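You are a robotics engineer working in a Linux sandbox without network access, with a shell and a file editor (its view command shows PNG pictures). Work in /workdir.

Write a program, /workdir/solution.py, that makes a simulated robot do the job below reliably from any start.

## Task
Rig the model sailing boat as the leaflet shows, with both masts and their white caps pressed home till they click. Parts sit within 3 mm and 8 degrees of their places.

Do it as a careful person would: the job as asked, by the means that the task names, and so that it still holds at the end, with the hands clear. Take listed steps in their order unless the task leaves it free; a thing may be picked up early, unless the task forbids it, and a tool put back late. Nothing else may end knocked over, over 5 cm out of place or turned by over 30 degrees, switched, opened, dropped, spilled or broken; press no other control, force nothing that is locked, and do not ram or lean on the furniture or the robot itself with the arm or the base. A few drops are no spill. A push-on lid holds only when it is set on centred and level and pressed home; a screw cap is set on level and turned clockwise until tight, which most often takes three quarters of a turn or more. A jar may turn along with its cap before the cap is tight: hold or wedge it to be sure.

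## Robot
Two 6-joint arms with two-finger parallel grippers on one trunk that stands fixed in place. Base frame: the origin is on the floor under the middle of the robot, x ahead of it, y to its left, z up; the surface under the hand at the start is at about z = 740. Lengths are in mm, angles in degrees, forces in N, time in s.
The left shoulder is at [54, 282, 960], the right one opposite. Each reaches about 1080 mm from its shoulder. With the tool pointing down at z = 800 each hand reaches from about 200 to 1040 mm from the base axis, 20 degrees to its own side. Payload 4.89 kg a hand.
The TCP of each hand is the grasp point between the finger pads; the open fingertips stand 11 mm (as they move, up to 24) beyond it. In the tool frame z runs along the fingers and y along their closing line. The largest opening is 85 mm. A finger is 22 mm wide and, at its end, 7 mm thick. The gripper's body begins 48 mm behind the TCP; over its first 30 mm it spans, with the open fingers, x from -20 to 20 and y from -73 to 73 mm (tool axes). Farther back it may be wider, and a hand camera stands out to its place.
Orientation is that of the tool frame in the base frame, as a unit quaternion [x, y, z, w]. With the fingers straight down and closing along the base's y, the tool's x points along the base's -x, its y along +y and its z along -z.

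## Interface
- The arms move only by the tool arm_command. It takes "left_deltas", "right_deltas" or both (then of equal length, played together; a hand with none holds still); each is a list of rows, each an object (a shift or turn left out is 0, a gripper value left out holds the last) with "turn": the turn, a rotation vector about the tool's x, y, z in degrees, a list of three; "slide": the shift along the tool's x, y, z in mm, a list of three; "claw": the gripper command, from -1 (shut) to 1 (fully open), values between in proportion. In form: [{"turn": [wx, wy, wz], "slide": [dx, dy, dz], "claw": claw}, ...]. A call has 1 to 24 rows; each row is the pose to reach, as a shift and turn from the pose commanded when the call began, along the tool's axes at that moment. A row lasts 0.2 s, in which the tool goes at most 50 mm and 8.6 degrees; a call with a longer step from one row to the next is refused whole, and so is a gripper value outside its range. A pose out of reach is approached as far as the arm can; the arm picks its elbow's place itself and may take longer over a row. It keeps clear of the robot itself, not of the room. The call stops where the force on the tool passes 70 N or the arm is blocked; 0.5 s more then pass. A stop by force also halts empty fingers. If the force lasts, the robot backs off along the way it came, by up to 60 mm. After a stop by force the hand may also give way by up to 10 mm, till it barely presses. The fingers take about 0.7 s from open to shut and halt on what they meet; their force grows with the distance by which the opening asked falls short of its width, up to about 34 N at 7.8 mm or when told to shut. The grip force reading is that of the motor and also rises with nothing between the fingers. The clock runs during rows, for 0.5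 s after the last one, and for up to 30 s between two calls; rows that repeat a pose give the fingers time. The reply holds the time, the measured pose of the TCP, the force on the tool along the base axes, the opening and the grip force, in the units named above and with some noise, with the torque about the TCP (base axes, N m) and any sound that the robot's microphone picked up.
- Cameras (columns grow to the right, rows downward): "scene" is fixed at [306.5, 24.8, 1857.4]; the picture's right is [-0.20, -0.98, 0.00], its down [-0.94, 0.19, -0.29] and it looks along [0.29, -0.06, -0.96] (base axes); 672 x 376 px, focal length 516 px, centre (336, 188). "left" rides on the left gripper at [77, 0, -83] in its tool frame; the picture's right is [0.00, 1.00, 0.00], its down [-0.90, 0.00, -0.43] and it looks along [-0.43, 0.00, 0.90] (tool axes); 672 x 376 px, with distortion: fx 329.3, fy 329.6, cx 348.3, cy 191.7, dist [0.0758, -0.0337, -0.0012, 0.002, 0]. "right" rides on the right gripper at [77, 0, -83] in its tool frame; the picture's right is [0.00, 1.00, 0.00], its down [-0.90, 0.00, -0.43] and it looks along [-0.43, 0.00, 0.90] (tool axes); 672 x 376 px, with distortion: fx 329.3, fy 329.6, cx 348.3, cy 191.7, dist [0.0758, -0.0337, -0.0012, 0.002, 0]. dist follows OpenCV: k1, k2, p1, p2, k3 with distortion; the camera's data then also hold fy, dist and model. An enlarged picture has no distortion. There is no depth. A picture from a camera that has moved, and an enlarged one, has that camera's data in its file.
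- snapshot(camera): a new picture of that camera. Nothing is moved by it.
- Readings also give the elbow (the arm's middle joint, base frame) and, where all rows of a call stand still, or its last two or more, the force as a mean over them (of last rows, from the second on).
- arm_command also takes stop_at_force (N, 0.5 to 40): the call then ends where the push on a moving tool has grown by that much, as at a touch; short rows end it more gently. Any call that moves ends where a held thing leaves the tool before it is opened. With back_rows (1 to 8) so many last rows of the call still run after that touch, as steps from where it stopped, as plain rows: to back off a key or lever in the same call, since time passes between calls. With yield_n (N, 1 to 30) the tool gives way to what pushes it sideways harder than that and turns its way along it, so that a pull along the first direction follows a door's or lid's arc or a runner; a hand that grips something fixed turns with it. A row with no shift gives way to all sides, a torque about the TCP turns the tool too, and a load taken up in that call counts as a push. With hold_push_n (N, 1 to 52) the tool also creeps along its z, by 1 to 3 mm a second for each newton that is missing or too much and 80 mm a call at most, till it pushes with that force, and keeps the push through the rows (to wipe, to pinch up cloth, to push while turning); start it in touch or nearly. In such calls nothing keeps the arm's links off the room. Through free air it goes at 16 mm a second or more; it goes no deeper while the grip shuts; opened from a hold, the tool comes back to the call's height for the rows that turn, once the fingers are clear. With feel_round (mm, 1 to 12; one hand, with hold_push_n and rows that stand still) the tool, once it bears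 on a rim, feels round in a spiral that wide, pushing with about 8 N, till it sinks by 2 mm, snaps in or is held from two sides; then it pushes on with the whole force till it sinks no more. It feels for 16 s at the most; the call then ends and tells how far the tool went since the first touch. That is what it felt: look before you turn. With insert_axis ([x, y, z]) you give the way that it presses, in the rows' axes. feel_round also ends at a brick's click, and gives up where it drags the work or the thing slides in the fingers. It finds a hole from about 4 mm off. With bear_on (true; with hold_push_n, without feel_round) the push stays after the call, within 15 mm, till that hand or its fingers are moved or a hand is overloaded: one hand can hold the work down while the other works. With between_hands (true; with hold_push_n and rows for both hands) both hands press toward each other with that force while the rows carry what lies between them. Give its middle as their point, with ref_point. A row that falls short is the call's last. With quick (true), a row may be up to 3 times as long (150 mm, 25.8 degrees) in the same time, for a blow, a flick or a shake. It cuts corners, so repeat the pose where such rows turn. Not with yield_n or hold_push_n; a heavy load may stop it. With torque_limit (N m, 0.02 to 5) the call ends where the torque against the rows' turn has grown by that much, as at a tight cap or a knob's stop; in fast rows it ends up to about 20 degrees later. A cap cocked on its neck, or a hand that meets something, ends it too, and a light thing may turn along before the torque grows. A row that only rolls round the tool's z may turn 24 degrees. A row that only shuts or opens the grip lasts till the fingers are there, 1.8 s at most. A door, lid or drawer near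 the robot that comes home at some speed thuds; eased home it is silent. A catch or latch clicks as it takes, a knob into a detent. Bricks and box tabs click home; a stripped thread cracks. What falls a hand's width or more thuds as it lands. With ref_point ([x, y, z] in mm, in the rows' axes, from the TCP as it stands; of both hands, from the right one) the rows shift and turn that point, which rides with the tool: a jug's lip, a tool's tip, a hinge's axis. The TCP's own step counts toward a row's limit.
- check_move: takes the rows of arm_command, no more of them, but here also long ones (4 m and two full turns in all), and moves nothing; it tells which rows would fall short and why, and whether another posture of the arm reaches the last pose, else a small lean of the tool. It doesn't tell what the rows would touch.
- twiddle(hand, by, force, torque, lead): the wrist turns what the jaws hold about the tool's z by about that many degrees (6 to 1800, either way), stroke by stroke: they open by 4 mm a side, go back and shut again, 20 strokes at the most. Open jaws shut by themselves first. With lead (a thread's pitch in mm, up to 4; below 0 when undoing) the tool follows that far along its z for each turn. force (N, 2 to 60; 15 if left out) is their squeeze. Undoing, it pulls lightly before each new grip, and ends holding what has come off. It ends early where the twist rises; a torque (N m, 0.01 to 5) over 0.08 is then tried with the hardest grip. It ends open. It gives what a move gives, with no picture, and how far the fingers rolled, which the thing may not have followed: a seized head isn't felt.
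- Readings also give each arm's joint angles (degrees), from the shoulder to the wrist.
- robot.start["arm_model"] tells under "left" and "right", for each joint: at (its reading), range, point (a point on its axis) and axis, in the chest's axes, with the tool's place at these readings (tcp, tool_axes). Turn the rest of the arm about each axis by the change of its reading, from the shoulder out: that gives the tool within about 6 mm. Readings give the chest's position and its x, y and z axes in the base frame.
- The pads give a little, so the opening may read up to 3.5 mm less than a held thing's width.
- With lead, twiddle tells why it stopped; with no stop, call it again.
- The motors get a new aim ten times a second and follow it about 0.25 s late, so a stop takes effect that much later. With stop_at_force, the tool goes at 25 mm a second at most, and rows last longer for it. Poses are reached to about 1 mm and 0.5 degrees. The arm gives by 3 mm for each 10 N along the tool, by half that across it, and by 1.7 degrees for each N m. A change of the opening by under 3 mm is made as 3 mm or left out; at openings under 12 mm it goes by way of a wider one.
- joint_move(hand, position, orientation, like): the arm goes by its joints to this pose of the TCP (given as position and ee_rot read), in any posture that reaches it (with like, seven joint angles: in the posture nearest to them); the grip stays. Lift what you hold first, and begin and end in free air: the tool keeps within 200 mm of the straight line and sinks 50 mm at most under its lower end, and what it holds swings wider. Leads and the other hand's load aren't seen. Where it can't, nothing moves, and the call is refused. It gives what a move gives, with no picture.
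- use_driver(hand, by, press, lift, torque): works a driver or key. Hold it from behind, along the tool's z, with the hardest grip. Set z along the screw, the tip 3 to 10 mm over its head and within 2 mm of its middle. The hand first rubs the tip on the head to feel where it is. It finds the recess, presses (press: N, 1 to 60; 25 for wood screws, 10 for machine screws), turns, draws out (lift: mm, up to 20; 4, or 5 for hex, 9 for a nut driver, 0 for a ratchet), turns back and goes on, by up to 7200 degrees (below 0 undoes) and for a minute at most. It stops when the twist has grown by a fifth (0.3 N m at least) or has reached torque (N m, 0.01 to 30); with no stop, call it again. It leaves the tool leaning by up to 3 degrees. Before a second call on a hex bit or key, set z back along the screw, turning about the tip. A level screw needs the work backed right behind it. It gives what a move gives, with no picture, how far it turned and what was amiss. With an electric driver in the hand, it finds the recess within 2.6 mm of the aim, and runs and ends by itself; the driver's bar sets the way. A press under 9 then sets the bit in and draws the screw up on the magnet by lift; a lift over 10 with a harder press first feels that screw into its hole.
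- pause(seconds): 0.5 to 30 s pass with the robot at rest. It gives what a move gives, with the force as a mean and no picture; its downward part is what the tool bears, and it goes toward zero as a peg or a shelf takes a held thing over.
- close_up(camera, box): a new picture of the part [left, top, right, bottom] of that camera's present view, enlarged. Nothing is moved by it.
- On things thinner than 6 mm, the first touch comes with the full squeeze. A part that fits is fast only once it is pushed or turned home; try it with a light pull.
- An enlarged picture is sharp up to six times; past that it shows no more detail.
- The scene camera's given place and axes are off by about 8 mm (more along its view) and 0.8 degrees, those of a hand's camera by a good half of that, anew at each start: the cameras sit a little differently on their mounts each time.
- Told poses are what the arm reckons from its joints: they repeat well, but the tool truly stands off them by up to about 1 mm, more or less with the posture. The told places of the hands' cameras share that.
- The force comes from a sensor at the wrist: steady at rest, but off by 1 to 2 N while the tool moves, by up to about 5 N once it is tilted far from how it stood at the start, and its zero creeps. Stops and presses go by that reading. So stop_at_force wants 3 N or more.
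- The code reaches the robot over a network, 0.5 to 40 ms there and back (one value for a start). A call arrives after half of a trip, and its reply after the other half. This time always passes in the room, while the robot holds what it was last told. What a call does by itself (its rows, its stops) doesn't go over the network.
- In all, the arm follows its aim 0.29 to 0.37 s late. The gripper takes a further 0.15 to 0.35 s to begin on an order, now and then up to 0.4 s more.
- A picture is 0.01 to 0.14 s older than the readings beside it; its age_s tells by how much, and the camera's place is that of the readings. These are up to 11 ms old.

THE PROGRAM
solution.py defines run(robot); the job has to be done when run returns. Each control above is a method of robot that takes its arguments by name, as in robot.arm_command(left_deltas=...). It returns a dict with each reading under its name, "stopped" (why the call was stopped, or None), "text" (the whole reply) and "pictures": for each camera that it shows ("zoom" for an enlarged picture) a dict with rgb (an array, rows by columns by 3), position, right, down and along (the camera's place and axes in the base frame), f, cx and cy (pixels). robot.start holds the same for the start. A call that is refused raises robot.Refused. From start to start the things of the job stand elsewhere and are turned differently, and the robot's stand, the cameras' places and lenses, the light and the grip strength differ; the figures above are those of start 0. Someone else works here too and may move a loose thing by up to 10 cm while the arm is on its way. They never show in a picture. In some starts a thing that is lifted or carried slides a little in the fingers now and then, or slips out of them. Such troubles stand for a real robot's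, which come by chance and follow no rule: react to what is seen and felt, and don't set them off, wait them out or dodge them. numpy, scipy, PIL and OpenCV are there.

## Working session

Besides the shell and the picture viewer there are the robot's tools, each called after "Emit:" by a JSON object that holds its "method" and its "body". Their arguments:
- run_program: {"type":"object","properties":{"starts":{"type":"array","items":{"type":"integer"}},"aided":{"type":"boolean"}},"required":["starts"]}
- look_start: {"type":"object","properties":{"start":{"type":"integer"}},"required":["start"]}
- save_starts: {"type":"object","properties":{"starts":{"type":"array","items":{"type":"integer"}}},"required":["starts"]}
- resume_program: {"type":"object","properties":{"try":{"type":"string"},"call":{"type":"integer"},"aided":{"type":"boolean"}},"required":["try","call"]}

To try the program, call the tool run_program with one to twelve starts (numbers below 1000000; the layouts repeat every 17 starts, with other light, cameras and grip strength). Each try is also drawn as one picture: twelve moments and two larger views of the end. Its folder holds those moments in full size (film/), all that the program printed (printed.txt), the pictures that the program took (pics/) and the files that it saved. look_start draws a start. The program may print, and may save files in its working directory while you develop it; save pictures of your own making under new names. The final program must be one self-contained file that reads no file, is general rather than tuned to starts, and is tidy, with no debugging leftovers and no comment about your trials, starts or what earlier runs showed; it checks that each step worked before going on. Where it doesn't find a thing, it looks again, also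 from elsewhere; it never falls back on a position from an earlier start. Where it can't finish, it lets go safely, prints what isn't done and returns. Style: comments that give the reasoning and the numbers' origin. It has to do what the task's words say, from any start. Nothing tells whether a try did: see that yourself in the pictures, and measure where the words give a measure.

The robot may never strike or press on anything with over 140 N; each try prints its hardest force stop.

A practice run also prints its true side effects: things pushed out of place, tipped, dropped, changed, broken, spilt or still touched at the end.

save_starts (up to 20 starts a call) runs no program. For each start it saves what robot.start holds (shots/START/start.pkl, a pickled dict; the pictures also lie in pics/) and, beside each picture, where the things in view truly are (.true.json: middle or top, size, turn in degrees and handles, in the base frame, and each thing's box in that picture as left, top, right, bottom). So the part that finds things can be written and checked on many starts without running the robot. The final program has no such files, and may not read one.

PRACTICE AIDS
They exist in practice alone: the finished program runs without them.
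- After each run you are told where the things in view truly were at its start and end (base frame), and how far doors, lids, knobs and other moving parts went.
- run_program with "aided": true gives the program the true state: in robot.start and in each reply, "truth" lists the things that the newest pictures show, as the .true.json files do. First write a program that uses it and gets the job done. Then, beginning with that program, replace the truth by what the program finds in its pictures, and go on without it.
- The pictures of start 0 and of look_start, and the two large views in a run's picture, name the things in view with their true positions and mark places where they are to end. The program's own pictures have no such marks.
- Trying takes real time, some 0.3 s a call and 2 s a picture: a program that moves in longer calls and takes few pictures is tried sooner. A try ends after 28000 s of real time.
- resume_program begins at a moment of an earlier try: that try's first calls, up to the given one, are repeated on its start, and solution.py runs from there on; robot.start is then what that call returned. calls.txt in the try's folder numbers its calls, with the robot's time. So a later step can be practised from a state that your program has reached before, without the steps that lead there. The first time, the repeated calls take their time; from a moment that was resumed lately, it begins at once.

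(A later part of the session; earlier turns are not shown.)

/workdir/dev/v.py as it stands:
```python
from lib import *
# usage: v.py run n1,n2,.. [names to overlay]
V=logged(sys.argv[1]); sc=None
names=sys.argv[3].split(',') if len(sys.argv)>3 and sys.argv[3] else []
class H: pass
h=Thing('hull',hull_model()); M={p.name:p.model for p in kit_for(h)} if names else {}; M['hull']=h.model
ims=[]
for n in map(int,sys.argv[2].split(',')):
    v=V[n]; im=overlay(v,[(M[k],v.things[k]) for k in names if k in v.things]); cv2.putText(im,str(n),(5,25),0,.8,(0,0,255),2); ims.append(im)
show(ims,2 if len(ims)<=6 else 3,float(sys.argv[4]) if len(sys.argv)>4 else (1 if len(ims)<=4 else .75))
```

```bash
cd /workdir; grep -v "F by as much\|cand" runs/021_start24/log.txt | cut -c1-200 | head -32;  echo; grep -v "F by as much\|cand" runs/021_start25/log.txt | cut -c1-200 | sed -n '10,26p'
```

```text
== stock call 77 t=177
 plan name board cost 8 0s right pt [49.  0. 14.] w6 c0 tilt 13  right pt [49.  0. 14.] w6 c0 tilt 6
!! #83 advance: the fingers missed the name board
  hull [661.2 -69.2 740.7] yaw -93.1 tilt 0.3
== recovered call 92 t=207
 plan name board cost 20 1s right pt [49.  0. 14.] w6 c0 tilt 0  right pt [49.  0. 14.] w6 c0 tilt 6
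 picked name board #105 o6.0
  line v49 #108 0.91 miss [-1.4  1.9 36.3] [-0.9  2.  32.6] hand [ 0.5 -0.1 -0.7  1.1  2.  -0. ]
  line v50 #112 0.85/0.83 miss [ 0.9 -1.9 15.5] [ 1.  -1.8 19. ] hand [-0.2  0.2 -0.4 -0.7  0.3  0.2]
  line v52 #115 0.85/0.85 miss [ 0.2  0.1 11.4] [-0.1  0.2 11.6] hand [-0.   0.1 -0.1 -0.9  0.   0.1]
  line v54 #118 0.81/0.77 miss [ 0.7 -0.  -1.7] [ 0.7 -0.  -1.9] hand [-0.1  0.2 -0.5 -0.9  0.3  0.1]
  inspect name board v56+  0.80/0.77 [-0.2  0.9 -0.2  0.8 -0.1 -0.1] True 
== name board done=True call 122 t=255
 plan aft keg cost 1 0s right pt [-0. -0. -7.] w22 c0 tilt 0  right pt [-0. -0. -7.] w22 c0 tilt 0
 picked aft keg #128 o22.0
  line v59 #132 0.88 miss [-0.4  0.6 34.3] hand [-0.9 -0.4  1.  -0.  -0.3 -0.2]
  line v60 #136 0.85/0.85 miss [ 0.3  0.1 21.3] hand [-1.2 -0.2  0.9  0.2 -0.5 -0.2]
  line v62 #139 0.87/0.81 miss [ 0.2 -0.1 13.5] hand [-1.  -0.3  0.8  0.1 -0.4 -0.2]
  line v64 #142 0.86/0.79 miss [ 0.3 -0.   5.3] hand [-0.9 -0.1  0.8 -0.2 -0.3 -0.2]
  line v66 #145 0.86/0.81 miss [-0.7 -0.7 14.2] hand [-0.8 -0.3  0.9 -0.1 -0.5 -0.2]
  line v68 #148 0.86/0.82 miss [-0.4  0.8  9.3] hand [-0.8 -0.3  0.9  0.  -0.4 -0.2]
  line v70 #151 0.83/0.78 miss [ 0.4 -0.4  5.3] hand [-1.1 -0.3  0.9 -0.1 -0.5 -0.2]
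  line v72 #154 0.87/0.80 miss [ 0.1 -0.  14.2] hand [-0.8 -0.2  0.9 -0.  -0.4 -0.2]
  line v74 #157 0.86/0.78 miss [ 0.  -0.1  9.4] hand [-0.9 -0.6  0.7  0.  -0.5 -0.2]
  line v76 #160 0.84/0.81 miss [-0.  -0.   5.3] hand [-1.  -0.3  0.9  0.  -0.3 -0.2]
  line v78 #163 0.87/0.83 miss [-0.   0.  14.2] hand [-1.1 -0.   1.4  0.2 -0.4 -0.2]
  line v80 #166 0.88/0.80 miss [-0.1 -0.   9. ] hand [-1.1 -0.3  1.1  0.1 -0.4 -0.2]
  line v82 #169 0.83/0.81 miss [ 0.1 -0.   5.3] hand [-0.9 -0.   0.9  0.1 -0.4 -0.2]
!! #170 advance: the aft keg does not go into its place
  hull [663.8 -70.7 740.7] yaw -93.1 tilt 0.1
== recovered call 181 t=338
 plan aft keg cost 0 0s right pt [-0. -0. -7.] w22 c0 tilt 0  right pt [-0. -0. -7.] w22 c0 tilt 0

 plan aft keg cost 2 5s right pt [-0. -0. -7.] w22 c0 tilt 0  right pt [-0. -0. -7.] w22 c0 tilt 0
 picked aft keg #116 o21.9
  line v57 #120 0.86 miss [ 0.9 -0.7 32.7] hand [-0.8  0.   0.5  0.   0.2 -0. ]
  line v58 #125 0.87/0.78 miss [ 0.1  0.3 20.9] hand [-0.5 -0.1  0.7 -0.1  0.2 -0.1]
  line v60 #128 0.88/0.78 miss [-0.5 -0.4 12.6] hand [-0.3 -0.3  0.7 -0.1  0.2 -0.3]
  line v62 #131 0.86/0.78 miss [0.3 0.4 5.4] hand [-0.8 -0.2  0.4  0.1 -0.  -0.4]
  line v64 #134 0.87/0.77 miss [ 0.5 -0.8 14.1] hand [-0.6 -0.3  0.4  0.   0.4 -0.5]
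  line v66 #137 0.88/0.77 miss [-0.4 -0.1 10. ] hand [-0.4  0.1  0.4  0.   0.3 -0.7]
  line v68 #140 0.86/0.74 miss [0.4 0.5 5.3] hand [-0.5 -0.1  0.7  0.2 -0.2 -0.8]
  line v70 #143 0.86/0.77 miss [-0.2  0.1 14. ] hand [-0.5 -0.3  0.7  0.2 -0.  -0.9]
  line v72 #146 0.88/0.77 miss [-0.1  0.1  9.5] hand [-0.7 -0.   0.6  0.  -0.  -1. ]
  line v74 #149 0.88/0.73 miss [ 0.1 -0.3  5.2] hand [-0.7 -0.1  0.9  0.1  0.2 -1.2]
  line v76 #152 0.87/0.77 miss [ 0.3 -0.2 14.3] hand [-0.8 -0.3  0.7  0.   0.  -1.3]
  line v78 #155 0.88/0.76 miss [-0.3  0.2  8.9] hand [-0.6 -0.3  0.7  0.1 -0.  -1.4]
  line v80 #158 0.89/0.76 miss [-0.1 -0.1  5.3] hand [-0.9 -0.4  0.7  0.1 -0.1 -1.5]
!! #159 advance: the aft keg does not go into its place
  hull [581.5  83.4 740.5] yaw -90.1 tilt 0.2
```

```bash
cd /workdir/dev; export OMP_NUM_THREADS=1; grep "#1[0-9][0-9] \(feel\)\? \[" ../runs/021_start25/log.txt | cut -c1-150| head -8; grep "F\[" ../runs/021_start25/log.txt | grep -v "as much as" | head -8 | cut -c1-200;  python3 v.py 021s25 62,63 "aft keg,hull" 1
```

```text
   #129  [580.9, 250.1, 835.3] F[0.3, -0.3, 0.8] o21.9 F by as much as was asked; the commanded pose now 
   #138  [581.1, 250.0, 835.1] F[-0.2, -0.3, 1.2] o21.9 F by as much as was asked; the commanded pose now 
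   #147  [580.8, 249.1, 835.1] F[0.0, 0.0, 1.0] o21.9 F by as much as was asked; the commanded pose now 
   #156  [580.8, 249.5, 835.2] F[0.2, -0.2, 0.6] o21.9 F by as much as was asked; the commanded pose now 
   #182  [580.9, 249.3, 835.1] F[0.4, -0.4, 0.7] o21.6 F by as much as was asked; the commanded pose now 
   #191  [581.2, 250.0, 835.3] F[0.1, -0.3, 0.1] o21.6 F by as much as was asked; the commanded pose now 
   #192 feel [580.4, 247.0, 835.2] F[0.4, -0.2, -0.2] o21.6 it sank and bears again, or is held from two sides
   #192 feel [580.4, 247.0, 835.2] F[0.4, -0.2, -0.2] o21.6 it sank and bears again, or is held from two sides
   #202 feel [579.1, 249.1, 835.4] F[-0.7, 0.2, 0.8] o21.6 it sank and bears again, or is held from two sides
   #238 feel [577.9, 247.5, 835.3] F[1.0, 0.5, 0.6] o21.6 it sank and bears again, or is held from two sides
   #248 feel [576.2, 244.2, 835.2] F[1.2, -3.4, 7.8] o21.6 
   #258 feel [577.8, 243.0, 835.5] F[0.6, -0.4, -0.2] o21.6 it sank and bears again, or is held from two sides
   #284  [578.9, 244.2, 835.4] F[0.6, -0.1, 2.3] o21.6 the force on the tool passed its limit at 70 N (th
   #287  [578.9, 244.3, 836.3] F[0.8, 0.2, -0.2] o21.6 the force on the tool passed its limit at 70 N (th
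   #294 feel [578.4, 245.2, 835.2] F[0.0, -0.8, 0.9] o21.6 the force on the tool passed its limit at 70 N (th
```

View /tmp/m.png

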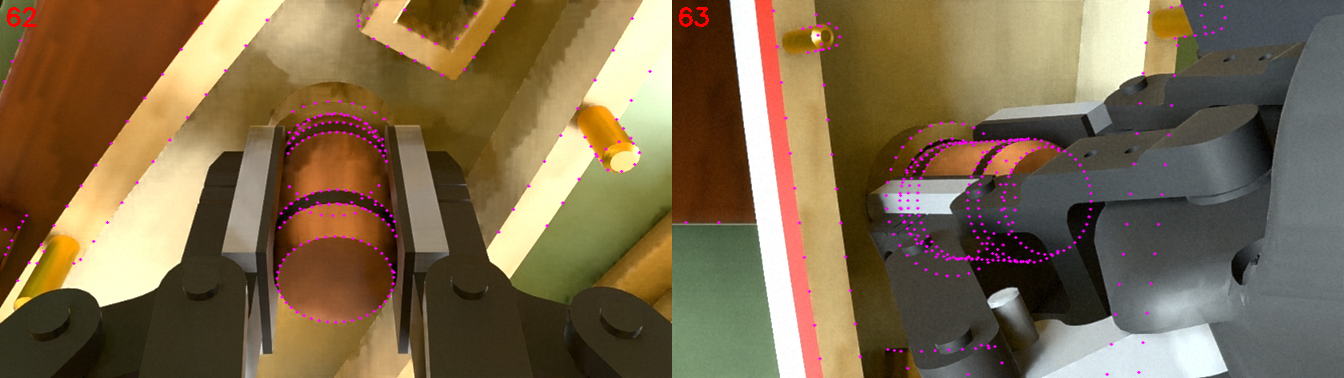

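```bash
cd /workdir && wc -l src/*.py && cat src/a_geometry.py src/b_models.py
```

```text
   104 src/a_geometry.py
   438 src/b_models.py
   319 src/c_vision.py
   149 src/d_arm.py
   254 src/e_scene.py
   261 src/f_looking.py
   225 src/g_planning.py
   216 src/h_handling.py
   208 src/i_job.py
  2174 total
"""Rig the model sailing boat as its leaflet shows.

The program holds a measured 3-D model of the hull, of the fixtures the kit lies on and of every
part.  It finds them by fitting these models to the hand cameras' pictures, plans each pick and
place against the same models, lines a held part up with its place in one picture that shows both,
lowers it by feel and looks again to see that it sits.  Lengths are in mm, angles in degrees.
"""
import collections
import contextlib
import functools
import heapq
import itertools
import re

import cv2
import numpy as np
from scipy.optimize import least_squares
from scipy.spatial import cKDTree
from scipy.spatial.transform import Rotation

X, Y, Z = np.eye(3)
TABLE = 740.0                           # height of the table top, from the task
DOWN = np.diag([-1.0, 1.0, -1.0])       # tool axes with the fingers straight down
RANDOM = np.random.default_rng(0)


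class Trouble(Exception):
    """A step did not work out; the caller looks again and tries anew."""


# ---------------------------------------------------------------------------- geometry

def norm(v):
    return np.linalg.norm(v, axis=-1)


def unit(v):
    v = np.asarray(v, float)
    return v / np.maximum(norm(v), 1e-9)[..., None]


def turn(vector):
    """Rotation matrix (or a stack of them) of a rotation vector."""
    return Rotation.from_rotvec(np.asarray(vector, float), degrees=True).as_matrix()


def turn_of(R):
    return Rotation.from_matrix(R).as_rotvec(degrees=True)


def pose(p=(0, 0, 0), R=np.eye(3)):
    """4 x 4 pose (or a stack of them) from a position and axes."""
    p, R = np.asarray(p, float), np.asarray(R, float)
    T = np.zeros(np.broadcast_shapes(p.shape[:-1], R.shape[:-2]) + (4, 4))
    T[..., :3, :3], T[..., :3, 3], T[..., 3, 3] = R, p, 1
    return T


def nudge(twist):
    """Pose of a shift and a rotation vector, six numbers in all."""
    return pose(twist[:3], turn(twist[3:]))


def twist_of(T):
    return np.concatenate([T[:3, 3], turn_of(T[:3, :3])])


def spot(x, y, z, yaw=0.0):
    return pose((x, y, z), turn(yaw * Z))


def inverse(T):
    return np.linalg.inv(T)


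def apply(T, points):
    """Points (n x 3) carried by a pose, or by each of a stack of poses."""
    return np.asarray(points, float) @ np.swapaxes(T[..., :3, :3], -1, -2) + T[..., None, :3, 3]


def shifted(T, by):
    return pose(T[..., :3, 3] + by, T[..., :3, :3])


def axes_along(z):
    """Some right-handed axes whose third is z."""
    z = unit(z)
    x = unit(np.cross(Y if abs(z[1]) < 0.9 else X, z))
    return np.column_stack([x, np.cross(z, x), z])


def swing(a, b):
    """Rotation vector of the shortest turn that takes direction a to direction b."""
    axis = np.cross(a, b)
    return unit(axis) * np.degrees(np.arctan2(norm(axis), np.sum(a * b, -1)))[..., None]


def angle(a, b):
    return np.degrees(np.arccos(np.clip(np.sum(unit(a) * unit(b), -1), -1, 1)))


def steps(a, b, size):
    """Evenly spaced values from a to b, both included, at most size apart."""
    return np.linspace(a, b, int(np.ceil(np.linalg.norm(np.subtract(b, a)) / size - 1e-9)) + 1)


# ---------------------------------------------------------------------------- models
# All sizes below were measured in enlarged hand-camera pictures of the kit and the gripper.

class Solids:
    """Boxes and cylinders (axis along their z), for telling what hides or touches what."""

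    def __init__(self, frames=(), halves=(), rounds=()):
        self.frames = np.array(frames, float).reshape(-1, 4, 4)
        self.halves = np.array(halves, float).reshape(-1, 3)
        self.rounds = np.array(rounds, bool)

    def __add__(self, other):
        return Solids(np.concatenate([self.frames, other.frames]),
                      np.concatenate([self.halves, other.halves]),
                      np.concatenate([self.rounds, other.rounds]))

    def __getitem__(self, keep):
        return Solids(self.frames[keep], self.halves[keep], self.rounds[keep])

    def at(self, T):
        return Solids(T @ self.frames, self.halves, self.rounds)

    def local(self, points):
        return (points[None] - self.frames[:, None, :3, 3]) @ self.frames[:, :3, :3]

    def corners(self):
        signs = np.array(list(itertools.product((-1, 1), repeat=3)))
        return apply(self.frames, signs * self.halves[:, None])

    def gap(self, points, limit):
        """Least distance from a solid to a point, below zero inside it, and at most limit."""
        if not len(points):
            return limit
        corners = self.corners()
        near = self[((corners.min(1) < points.max(0) + limit) & (corners.max(1) > points.min(0) - limit)).all(1)]
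        q, r = near.local(points), near.rounds
        d = abs(q) - near.halves[:, None]
        d[r, :, 0] = np.hypot(q[r, :, 0], q[r, :, 1]) - near.halves[r, :1]
        d[r, :, 1] = -1e3
        d = d[d.max(-1) < limit]
        return (norm(np.maximum(d, 0)) + np.minimum(d.max(-1), 0)).min(initial=limit)

    def hide(self, points, eye):
        """Which of the points one of the solids hides from the eye."""
        if not len(points):
            return np.zeros(0, bool)
        way = eye - points.mean(0)
        centres = self.frames[:, :3, 3] - points.mean(0)
        aside = norm(centres - np.clip(centres @ way / (way @ way), 0, 1)[:, None] * way)
        near = self[aside < norm(self.halves) + norm(points - points.mean(0)).max()]
        o = near.local(points)
        v = near.local(eye[None]) - o
        v[abs(v) < 1e-9] = 1e-9
        h = np.maximum(near.halves - 0.35, 0.05)[:, None]   # so a solid doesn't hide its own edges
        a, b = (-h - o) / v, (h - o) / v
        enter, leave = np.minimum(a, b).max(-1), np.maximum(a, b).min(-1)
        r = near.rounds
        A, B = (v[r, :, :2] ** 2).sum(-1), (o[r, :, :2] * v[r, :, :2]).sum(-1)
        root = np.sqrt(np.maximum(B * B - A * ((o[r, :, :2] ** 2).sum(-1) - h[r, :, 0] ** 2), 0))
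        enter[r], leave[r] = np.maximum(enter[r], (-B - root) / A), np.minimum(leave[r], (root - B) / A)
        return (np.minimum(leave, 1) > np.maximum(enter, 0) + 1e-6).any(0)


class Model:
    """A rigid thing as solids, edge samples for fitting, and colour probes for searching."""

    def __init__(self, spacing, ups=(Z,)):
        self.spacing = spacing          # between edge samples, and between skin points
        self.ups = np.array(ups)        # the directions that point up when it is at rest
        self.solids = Solids()
        self.edges = np.zeros((0, 7))   # point, tangent and, for a rod's outline, signed radius
        self.probes = {}                # colour name -> points that show it, the main colour first
        self.skin = np.zeros((0, 3))    # points on the surface

    def trace(self, points, tangents, radius=0.0):
        rows = np.column_stack([points, np.broadcast_to(unit(tangents), np.shape(points)),
                                np.full(len(points), radius)])
        self.edges = np.vstack([self.edges, rows])

    def line(self, a, b, radius=0.0):
        a, b = np.asarray(a, float), np.asarray(b, float)
        n = max(3, round(norm(b - a) / self.spacing))
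        for r in {radius, -radius}:
            self.trace(a + np.linspace(0, 1, n + 2)[1:-1, None] * (b - a), b - a, r)

    def path(self, points):
            self.line(a, b)

    def rim(self, centre, length, width):
        signs = np.array([(1, 1, 0), (-1, 1, 0), (-1, -1, 0), (1, -1, 0), (1, 1, 0)])
        self.path(centre + signs * (length / 2, width / 2, 0))

    def circle(self, centre, radius, axis=Z):
        a = np.linspace(0, 2 * np.pi, max(8, round(2.8 * np.pi * radius / self.spacing)), endpoint=False)
        u, v, _ = axes_along(axis).T
        cos, sin = np.cos(a)[:, None], np.sin(a)[:, None]
        self.trace(centre + radius * (cos * u + sin * v), cos * v - sin * u)

    def box(self, centre, size, R=np.eye(3), edges="all"):
        """edges: "all", "upper" (it stands on something) or None."""
        T, half = pose(centre, R), np.array(size) / 2
        self.solids += Solids([T], [half], [False])
        for k, i, j in itertools.product(range(3), (-1, 1), (-1, 1)):
            a, b = np.roll([1, i, j], k) * half, np.roll([-1, i, j], k) * half
            if edges == "all" or edges == "upper" and max(a[2], b[2]) > 0:
                self.line(*apply(T, [a, b]))
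        grid = np.stack(np.meshgrid(*[steps(-h, h, self.spacing * 1.4) for h in half]), -1).reshape(-1, 3)
        self.skin = np.vstack([self.skin, apply(T, grid[(abs(grid) > half - 1e-6).any(1)])])

    def socket(self, top, depth, outer, inner):
        """A block with an oblong hole; top is the middle of its mouth."""
        top, outer, inner = np.array(top, float), np.array(outer), np.array(inner)
        for side in (1, -1):
            x, y = side * (outer + inner) / 4
            self.box(top + (x, 0, -depth / 2), ((outer - inner)[0] / 2, outer[1], depth), edges=None)
            self.box(top + (0, y, -depth / 2), (inner[0], (outer - inner)[1] / 2, depth), edges=None)
            for x in (outer[0] / 2, -outer[0] / 2):
                self.line(top + (x, side * outer[1] / 2, 0), top + (x, side * outer[1] / 2, -depth))
        self.rim(top, *outer)
        self.rim(top, *inner)

    def rod(self, a, b, radius, outline=True):
        a, b = np.asarray(a, float), np.asarray(b, float)
        R = axes_along(b - a)
        self.solids += Solids([pose((a + b) / 2, R)], [(radius, radius, norm(b - a) / 2)], [True])
        if outline:
            self.line(a, b, radius)
        around = np.linspace(0, 2 * np.pi, max(6, round(2 * radius)), endpoint=False)
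        ring = radius * np.column_stack([np.cos(around), np.sin(around)]) @ R[:, :2].T
        hoops = (steps(a, b, self.spacing)[:, None] + ring).reshape(-1, 3)
        self.skin = np.vstack([self.skin, hoops, a + ring[::2] / 2, b + ring[::2] / 2])

    def link(self, a, b, depth, width):
        """A bar from a to b, both in a plane x = const or y = const; depth is across that plane."""
        a, b = np.asarray(a, float), np.asarray(b, float)
        across = X if a[0] == b[0] else Y
        R = np.column_stack([across, np.cross(unit(b - a), across), unit(b - a)])
        self.box((a + b) / 2, (depth, width, norm(b - a)), R, None)

    def paint(self, colour, points):
        self.probes[colour] = np.vstack([self.probes.get(colour, np.zeros((0, 3))), points])

    def marks(self):
        """The model's outermost points."""
        return self.skin[np.unique(np.argmax(self.skin @ COMPASS.T, 0))]

    def middle(self):
        return (self.skin.min(0) + self.skin.max(0)) / 2

    def radius(self):
        return norm(self.marks - self.middle).max()

    def arms(self):
        """How far a typical edge lies from each axis through the middle."""
        squares = np.mean((self.edges[:, :3] - self.middle) ** 2, 0)
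        return np.sqrt(squares.sum() - squares)

    def sketch(self):
        """A hundred or so of the edge samples, and which of them show from each COMPASS direction."""
        edges = RANDOM.permutation(self.edges)[:int(50 + self.radius / 2)]
        eyes = self.middle + 500 * COMPASS
        return edges, np.array([~self.solids.hide(outline(edges, np.eye(4), eye)[0], eye) for eye in eyes])


def patch(xs, ys, zs):
    return np.array(list(itertools.product(xs, ys, zs)), float)


COMPASS = unit([v for v in patch(*[range(-2, 3)] * 3) if abs(v).max() == 2])   # 98 directions all round


# The hull's axes: origin on the table under the middle of its keel, x to the bow, y to port.
GUNWALE = 85.0
STATION = {"orange": -205.0, "green": 65.0, "yellow": 150.0}    # the thwarts, with the steps below
PIN_SPREAD = {"orange": 30.4, "green": 41.3, "yellow": 26.75}   # their pins, off the centre line
POLE_X = 30.0 - 32.0 * np.arange(6)                             # the poles' pins, from forward
RING_X = (-165.0, 108.0)
SLOT_Y, SLOT_FLOOR = -67.2, 20.0
SOLE, STAND = 62.0, 18.0                                        # floor of the hull, top of its stand


def half_beam(x):
    """Middle of the 8 mm wide gunwale."""
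    return np.polyval(BEAM, x / 100)


BEAM = np.polyfit(np.array([-239, -179, -119, -59, 1, 61, 121, 181, 229]) / 100,
                  [23.75, 34.72, 42.03, 45.64, 45.68, 41.77, 32.92, 18.65, 2.9], 6)


def hull_model():
    m = Model(3.5)

    def pin(x, y, top, radius):
        m.rod((x, y, GUNWALE), (x, y, top - 1), radius)
        m.circle((x, y, top - 0.4 * radius), radius)
        m.skin = np.vstack([m.skin, (x, y, top)])

    x, joints = steps(-235, 205, 6), steps(-242, 226, 20)
    for side in (1, -1):
        slope = side * (half_beam(x + 0.5) - half_beam(x - 0.5))
        for off in (4.04, -4.04):
            m.trace(np.column_stack([x, side * (half_beam(x) + off), GUNWALE + 0 * x]),
                    np.column_stack([1 + 0 * x, slope, 0 * x]))
        for a, b in itertools.pairwise([np.array([j, side * half_beam(j), GUNWALE - 13]) for j in joints]):
            along = unit(b - a)
            m.box((a + b) / 2, (norm(b - a), 7.4, 26), np.column_stack([along, np.cross(Z, along), Z]), None)
        for name, station in STATION.items():
            pin(station, side * PIN_SPREAD[name], 97.1, 3)
        for guide in POLE_X + side * 8.8:
            pin(guide, half_beam(guide), 97, 2)
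    for a, b in itertools.pairwise(joints[::2]):
        m.box(((a + b) / 2, 0, SOLE - 10), (b - a, 2 * half_beam((a + b) / 2), 20), edges=None)
    m.box((-239, 0, 70), (6, 46, 30), edges=None)               # transom
    m.box((236, 0, 78), (14, 6, 44), edges=None)                # stem post
    for station in POLE_X:
        pin(station, -half_beam(station), 101.1, 3)
    for station in STATION.values():
        m.socket((station, 0, 72), 10, (21.8, 21.8), (11.8, 11.8))
    for station in RING_X:
        m.circle((station, 0, 71), 14.8)
        m.circle((station, 0, 71), 11.65)
    m.socket((0, SLOT_Y, 28.8), 10.8, (126, 18), (111.8, 7.3))
    m.spacing = 8
    m.box((0, -5.2, 8.7), (339, 149.6, 17.4), edges="upper")
    x = steps(-220, 200, 20)
    for side in (1, 0, -1):
        m.paint("wood", np.column_stack([x, side * half_beam(x) * 0.7, 75 + 0 * x]))
    m.paint("dark", patch(steps(-155, 155, 30), (-68, 58), [STAND]))
    m.paint("table", np.vstack([patch((-290, 280), (-30, 0, 30), [0]), patch((-210, 215), (-75, 75), [0]),
                                patch(steps(-150, 150, 50), (-105, 100), [0])]))
    return m


# The fixtures' axes: origin on the table under the middle of the tray, x toward the leaflet.
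# Tray, pole rack and mast holder are screwed down, and the leaflet's easel stands behind them.
MAST_SOCKETS = ((5, -410), (-135, -410))
OAR_SOCKET = (-245, -410)
SOCKET_TOP, RAIL_TOP, PLATE_TOP = 40.0, 18.0, 8.0
BOARD_REST = (0, -140)
TABLE_X, TABLE_Y = (-560, 300), (-588, 620)


def fixtures_model():
    m = Model(6)
    for x, y, length, width in ((0, 0, 80, 410), (-45, 345, 130, 200), (-123, -400, 294, 70), (-194, -325, 40, 60)):
        m.box((x, y, 3.8), (length, width, 7.6), edges="upper")
        m.paint("wood", patch(x + steps(-0.4 * length, 0.4 * length, 45), y + steps(-0.4 * width, 0.4 * width, 45), [8]))
    m.spacing = 3
    for x, y, length, width in ((17, 120, 8, 150), (-17, 120, 8, 150), (-95, 345, 8, 192), (0, 345, 8, 192),
                                (7, -140, 6.4, 108), (-7, -140, 6.4, 108)):
        m.box((x, y, 13), (length, width, 10), edges="upper")
    for x, y in MAST_SOCKETS + (OAR_SOCKET,):
        m.socket((x, y, SOCKET_TOP), 32, (30, 30), (11, 11))
    m.paint("table", np.vstack([patch([-62], steps(-190, 200, 40), [0]), patch((-135, 45), steps(260, 440, 45), [0]),
                                patch(steps(-100, 20, 40), (225, 470), [0]), patch(steps(-250, 0, 50), [-465], [0]),
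                                patch(steps(-140, 20, 40), (-335, -240), [0])]))
    return m


def easel_model():
    """The leaflet leans back on a foot plate, about opposite the tray; the fixtures' axes."""
    m = Model(8)
    sheet = pose((78, 0, 4), turn(-47 * Y))
    m.path(apply(sheet, [(290, -202, 0), (0, -202, 0), (0, 202, 0), (290, 202, 0)]))
    m.box(apply(sheet, [(158, 0, -3)])[0], (316, 406, 8), sheet[:3, :3], None)
    m.box((172, 0, 3), (190, 406, 6), edges=None)
    m.paint("table", patch(steps(100, 240, 35), (-225, 225), [0]))
    return m


def neighbour_model():
    """The next table adjoins the mast holder's end, with its own easel and toy; it is left alone."""
    m = Model(14)
    m.box((-130, -654, 118), (860, 100, 236), edges=None)
    return m


def keg_model():
    m = Model(2, (Z, X))
    m.rod(-13 * Z, 13 * Z, 11)
    m.rod(-18 * Z, 18 * Z, 9.5, outline=False)
    for side in (Z, -Z):
        m.circle(18 * side, 9.5)
        m.circle(8.7 * side, 11.1)      # the black hoops
        m.circle(12.2 * side, 11.1)
    m.paint("brown", np.vstack([patch((-6, 0, 6), (-6, 0, 6), (-16, 0, 16))]))
    return m


def cap_model():
    """Origin in the middle of the open underside; the top is a blunt cone."""
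    m = Model(1.5, (Z, X))
    m.rod(0 * Z, 14 * Z, 9)
    m.rod(12 * Z, 19 * Z, 4.4, outline=False)
    for z, radius in ((0.2, 8.9), (0, 3.3), (14.2, 8.9)):
        m.circle(z * Z, radius)
    m.spacing = 6                       # the top shows only in outline
    m.circle(19 * Z, 4.4)
    m.paint("white", np.vstack([patch((-5, 0, 5), (-5, 0, 5), (4, 11)), patch((-2, 0, 2), (-2, 0, 2), [17])]))
    return m


def board_model():
    m = Model(2.5, (Z, Y, -Y))
    m.box((0, 0, 0), (110, 6, 32))
    m.paint("wood", patch(steps(-50, 50, 12), [0], (-2, 13)))
    return m


def thwart_model(colour):
    m = Model(2.5)
    spread = PIN_SPREAD[colour]
    m.box((0, 0, 0), (25.9, 2 * spread + 15.9, 6.8))
    for z in (3.4, -3.4):
        m.rim((0, 0, z), 11.2, 11.2)
        for y in (spread, -spread):
            m.circle((0, y, z), 3.68)
    m.paint(colour, patch((-10, 10), steps(-spread - 5, spread + 5, 10), [0]))
    return m


def pole_model():
    """Origin in the eye, y along the shaft."""
    m = Model(2.5)
    m.rod(-5.5 * Z, 5.5 * Z, 9)
    for z in (5.5, -5.5):
        m.circle(z * Z, 9)
        m.circle(z * Z, 3.68)
    m.rod(130 * Y, 148 * Y, 5.5)
    m.circle(130 * Y, 5.5, Y)
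    m.circle(148 * Y, 5.5, Y)
    m.spacing = 4
    m.rod(9 * Y, 130 * Y, 5.35)
    m.paint("brown", np.vstack([patch((-2, 2), steps(12, 126, 12), [0]), patch((-6, 6), (-3, 3), [3])]))
    m.paint("white", patch((-2, 2), (134, 139, 144), [0]))
    return m


PEG, PEG_WIDTH = 28.0, 10.0             # the square foot of the masts and of the oar's post


def oar_model():
    """Origin under the post's shoulder, the blade toward -x."""
    m = Model(2.5, (Z, Y, -Y))
    m.box((0, 0, 18), (15.7, 15.7, 36))
    m.box((0, 0, -PEG / 2), (PEG_WIDTH, PEG_WIDTH, PEG))
    loom = pose(22.2 * Z, turn(-13 * Y))
    m.rod(*apply(loom, [28 * X, -80 * X]), 4)
    m.circle(apply(loom, [28 * X])[0], 4, loom[:3, 0])
    m.box(apply(loom, [-108 * X])[0], (44, 2.6, 22), loom[:3, :3], None)
    outline = np.array([(-70, 0, 4), (-92, 0, 12), (-130, 0, 11), (-130, 0, -11), (-92, 0, -12), (-70, 0, -4)])
    for y in (1.3, -1.3):
        m.path(apply(loom, outline + y * Y))
    m.paint("red", apply(loom, patch(steps(-126, -90, 9), [0], (-7, 0, 7))))
    m.paint("wood", patch((-4, 4), (-4, 4), (6, 32)))
    m.paint("dark", apply(loom, patch(list(steps(-66, -14, 9)) + [14, 24], [0], [0])))
    return m


SAIL_TURN = 210.0                       # from the bow to the sails, set by the masts' square feet
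MAST_TOP = {"red": 165.0, "yellow": 135.5}      # shoulder to masthead; a 10 mm brass peg follows


def mast_model(colour):
    """Origin under the collar, z up the mast, x along the sail."""
    top = MAST_TOP[colour]
    tack, clew, peak, throat, stripe = {
        "red": ((6, 28), (124.8, 34), (145.2, 161.1), (6, 133.4), (49.4, 73.6, 67.4, 91.4)),
        "yellow": ((6, 28.5), (81.9, 34.4), (95.2, 131.8), (6, 104.3), (45.3, 63.9, 59.2, 77.6))}[colour]
    m = Model(3, (Y, -Y))
    m.box((0, 0, -PEG / 2), (PEG_WIDTH, PEG_WIDTH, PEG), turn(-SAIL_TURN * Z))
    m.rod(0 * Z, 11 * Z, 7.5)
    m.circle(0 * Z, 7.5)
    m.rod(13 * Z, top * Z, 6)
    m.circle(top * Z, 6)
    m.rod(top * Z, (top + 9.5) * Z, 2.9)
    m.circle((top + 10) * Z, 2)
    tack, clew, peak, throat = corners = np.insert(np.array([tack, clew, peak, throat]), 1, 0, axis=1)
    m.rod((6, 3, 52), peak + 3 * Y, 2, outline=False)           # the sprit
    for t in steps(0.05, 0.95, 0.075):                          # the cloth, strip by strip
        m.link(tack + t * (throat - tack), clew + t * (peak - clew), 1.0, 0.085 * (throat - tack)[2])
    m.spacing = 5
    for y in (0.5, -0.5):
        m.path(corners + y * Y)
        for z0, z1 in (stripe[0::2], stripe[1::2]):
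            m.line((6, y, z0), (clew[0] + (peak - clew)[0] * (z1 - clew[2]) / (peak - clew)[2], y, z1))
    for s in steps(0.08, 0.94, 0.17):
        foot, head = tack + s * (clew - tack), throat + s * (peak - throat)
        x = 6 + s * (clew[0] - 6)
        z = (1 - s) * np.mean(stripe[:2]) + s * np.mean(stripe[2:])
        if colour == "yellow":      # its stripe is the one colour that nothing else has
            m.paint("teal", patch([x], [0], (z - 5, z + 5)))
        m.paint(colour, foot + np.array([0.07, 0.66, 0.8, 0.94])[:, None] * (head - foot))
        if colour == "red":
            m.paint("white", patch([x], [0], (z - 5, z + 5)))
    m.paint("wood", patch([0], [0], steps(-22, top - 4, 14)))
    return m


def fingertip(opening):
    """How far the fingertips stand beyond the TCP; they swing on 57 mm links."""
    return np.sqrt(57.0 ** 2 - (opening / 2 - 4.9) ** 2) - 33.1


CAMERA = pose((77, 0, -83), np.column_stack([Y, turn(-25.5 * Y) @ -X, turn(-25.5 * Y) @ Z]))


@functools.cache
def gripper_model(opening):
    """The gripper in its tool axes; the two pads come first."""
    m = Model(6)
    h, tip = opening / 2, fingertip(opening)
    for s in (1, -1):
        m.box((0, s * (h + 3.3), tip - 18.75), (22, 6.6, 37.5), edges=None)
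    for s in (1, -1):
        m.box((0, s * (h + 10), tip - 24), (15, 7, 36), edges=None)
        m.box((0, s * (h + 8), tip - 47), (27, 14, 16), edges=None)
        m.link((0, s * (h + 13), tip - 43), (0, s * (h + 26), tip - 50.5), 27, 8)
        knuckle = (0, s * (56 + 0.1 * opening), -62 - 0.33 * opening)
        m.link((0, s * (h + 21), tip - 52), knuckle, 27, 20)
        m.link((0, s * (h + 8), tip - 54), (0, s * 13, -80), 38, 14)
        m.link((0, s * 20, -84), np.add(knuckle, (0, 6 * s, -2)), 20, 20)
    m.box((0, 0, -60), (40, 52, 24), edges=None)
    m.box((0, 0, -86), (40, 82, 32), edges=None)
    m.rod(-99 * Z, -290 * Z, 39, outline=False)
    m.box((-45, 0, -102), (26, 30, 42), edges=None)             # cable plug
    m.box((83, 0, -100), (46, 38, 42), edges=None)              # camera, with room for its mount to vary
    m.link((36, 0, -124), (70, 0, -108), 16, 14)
    return m
```

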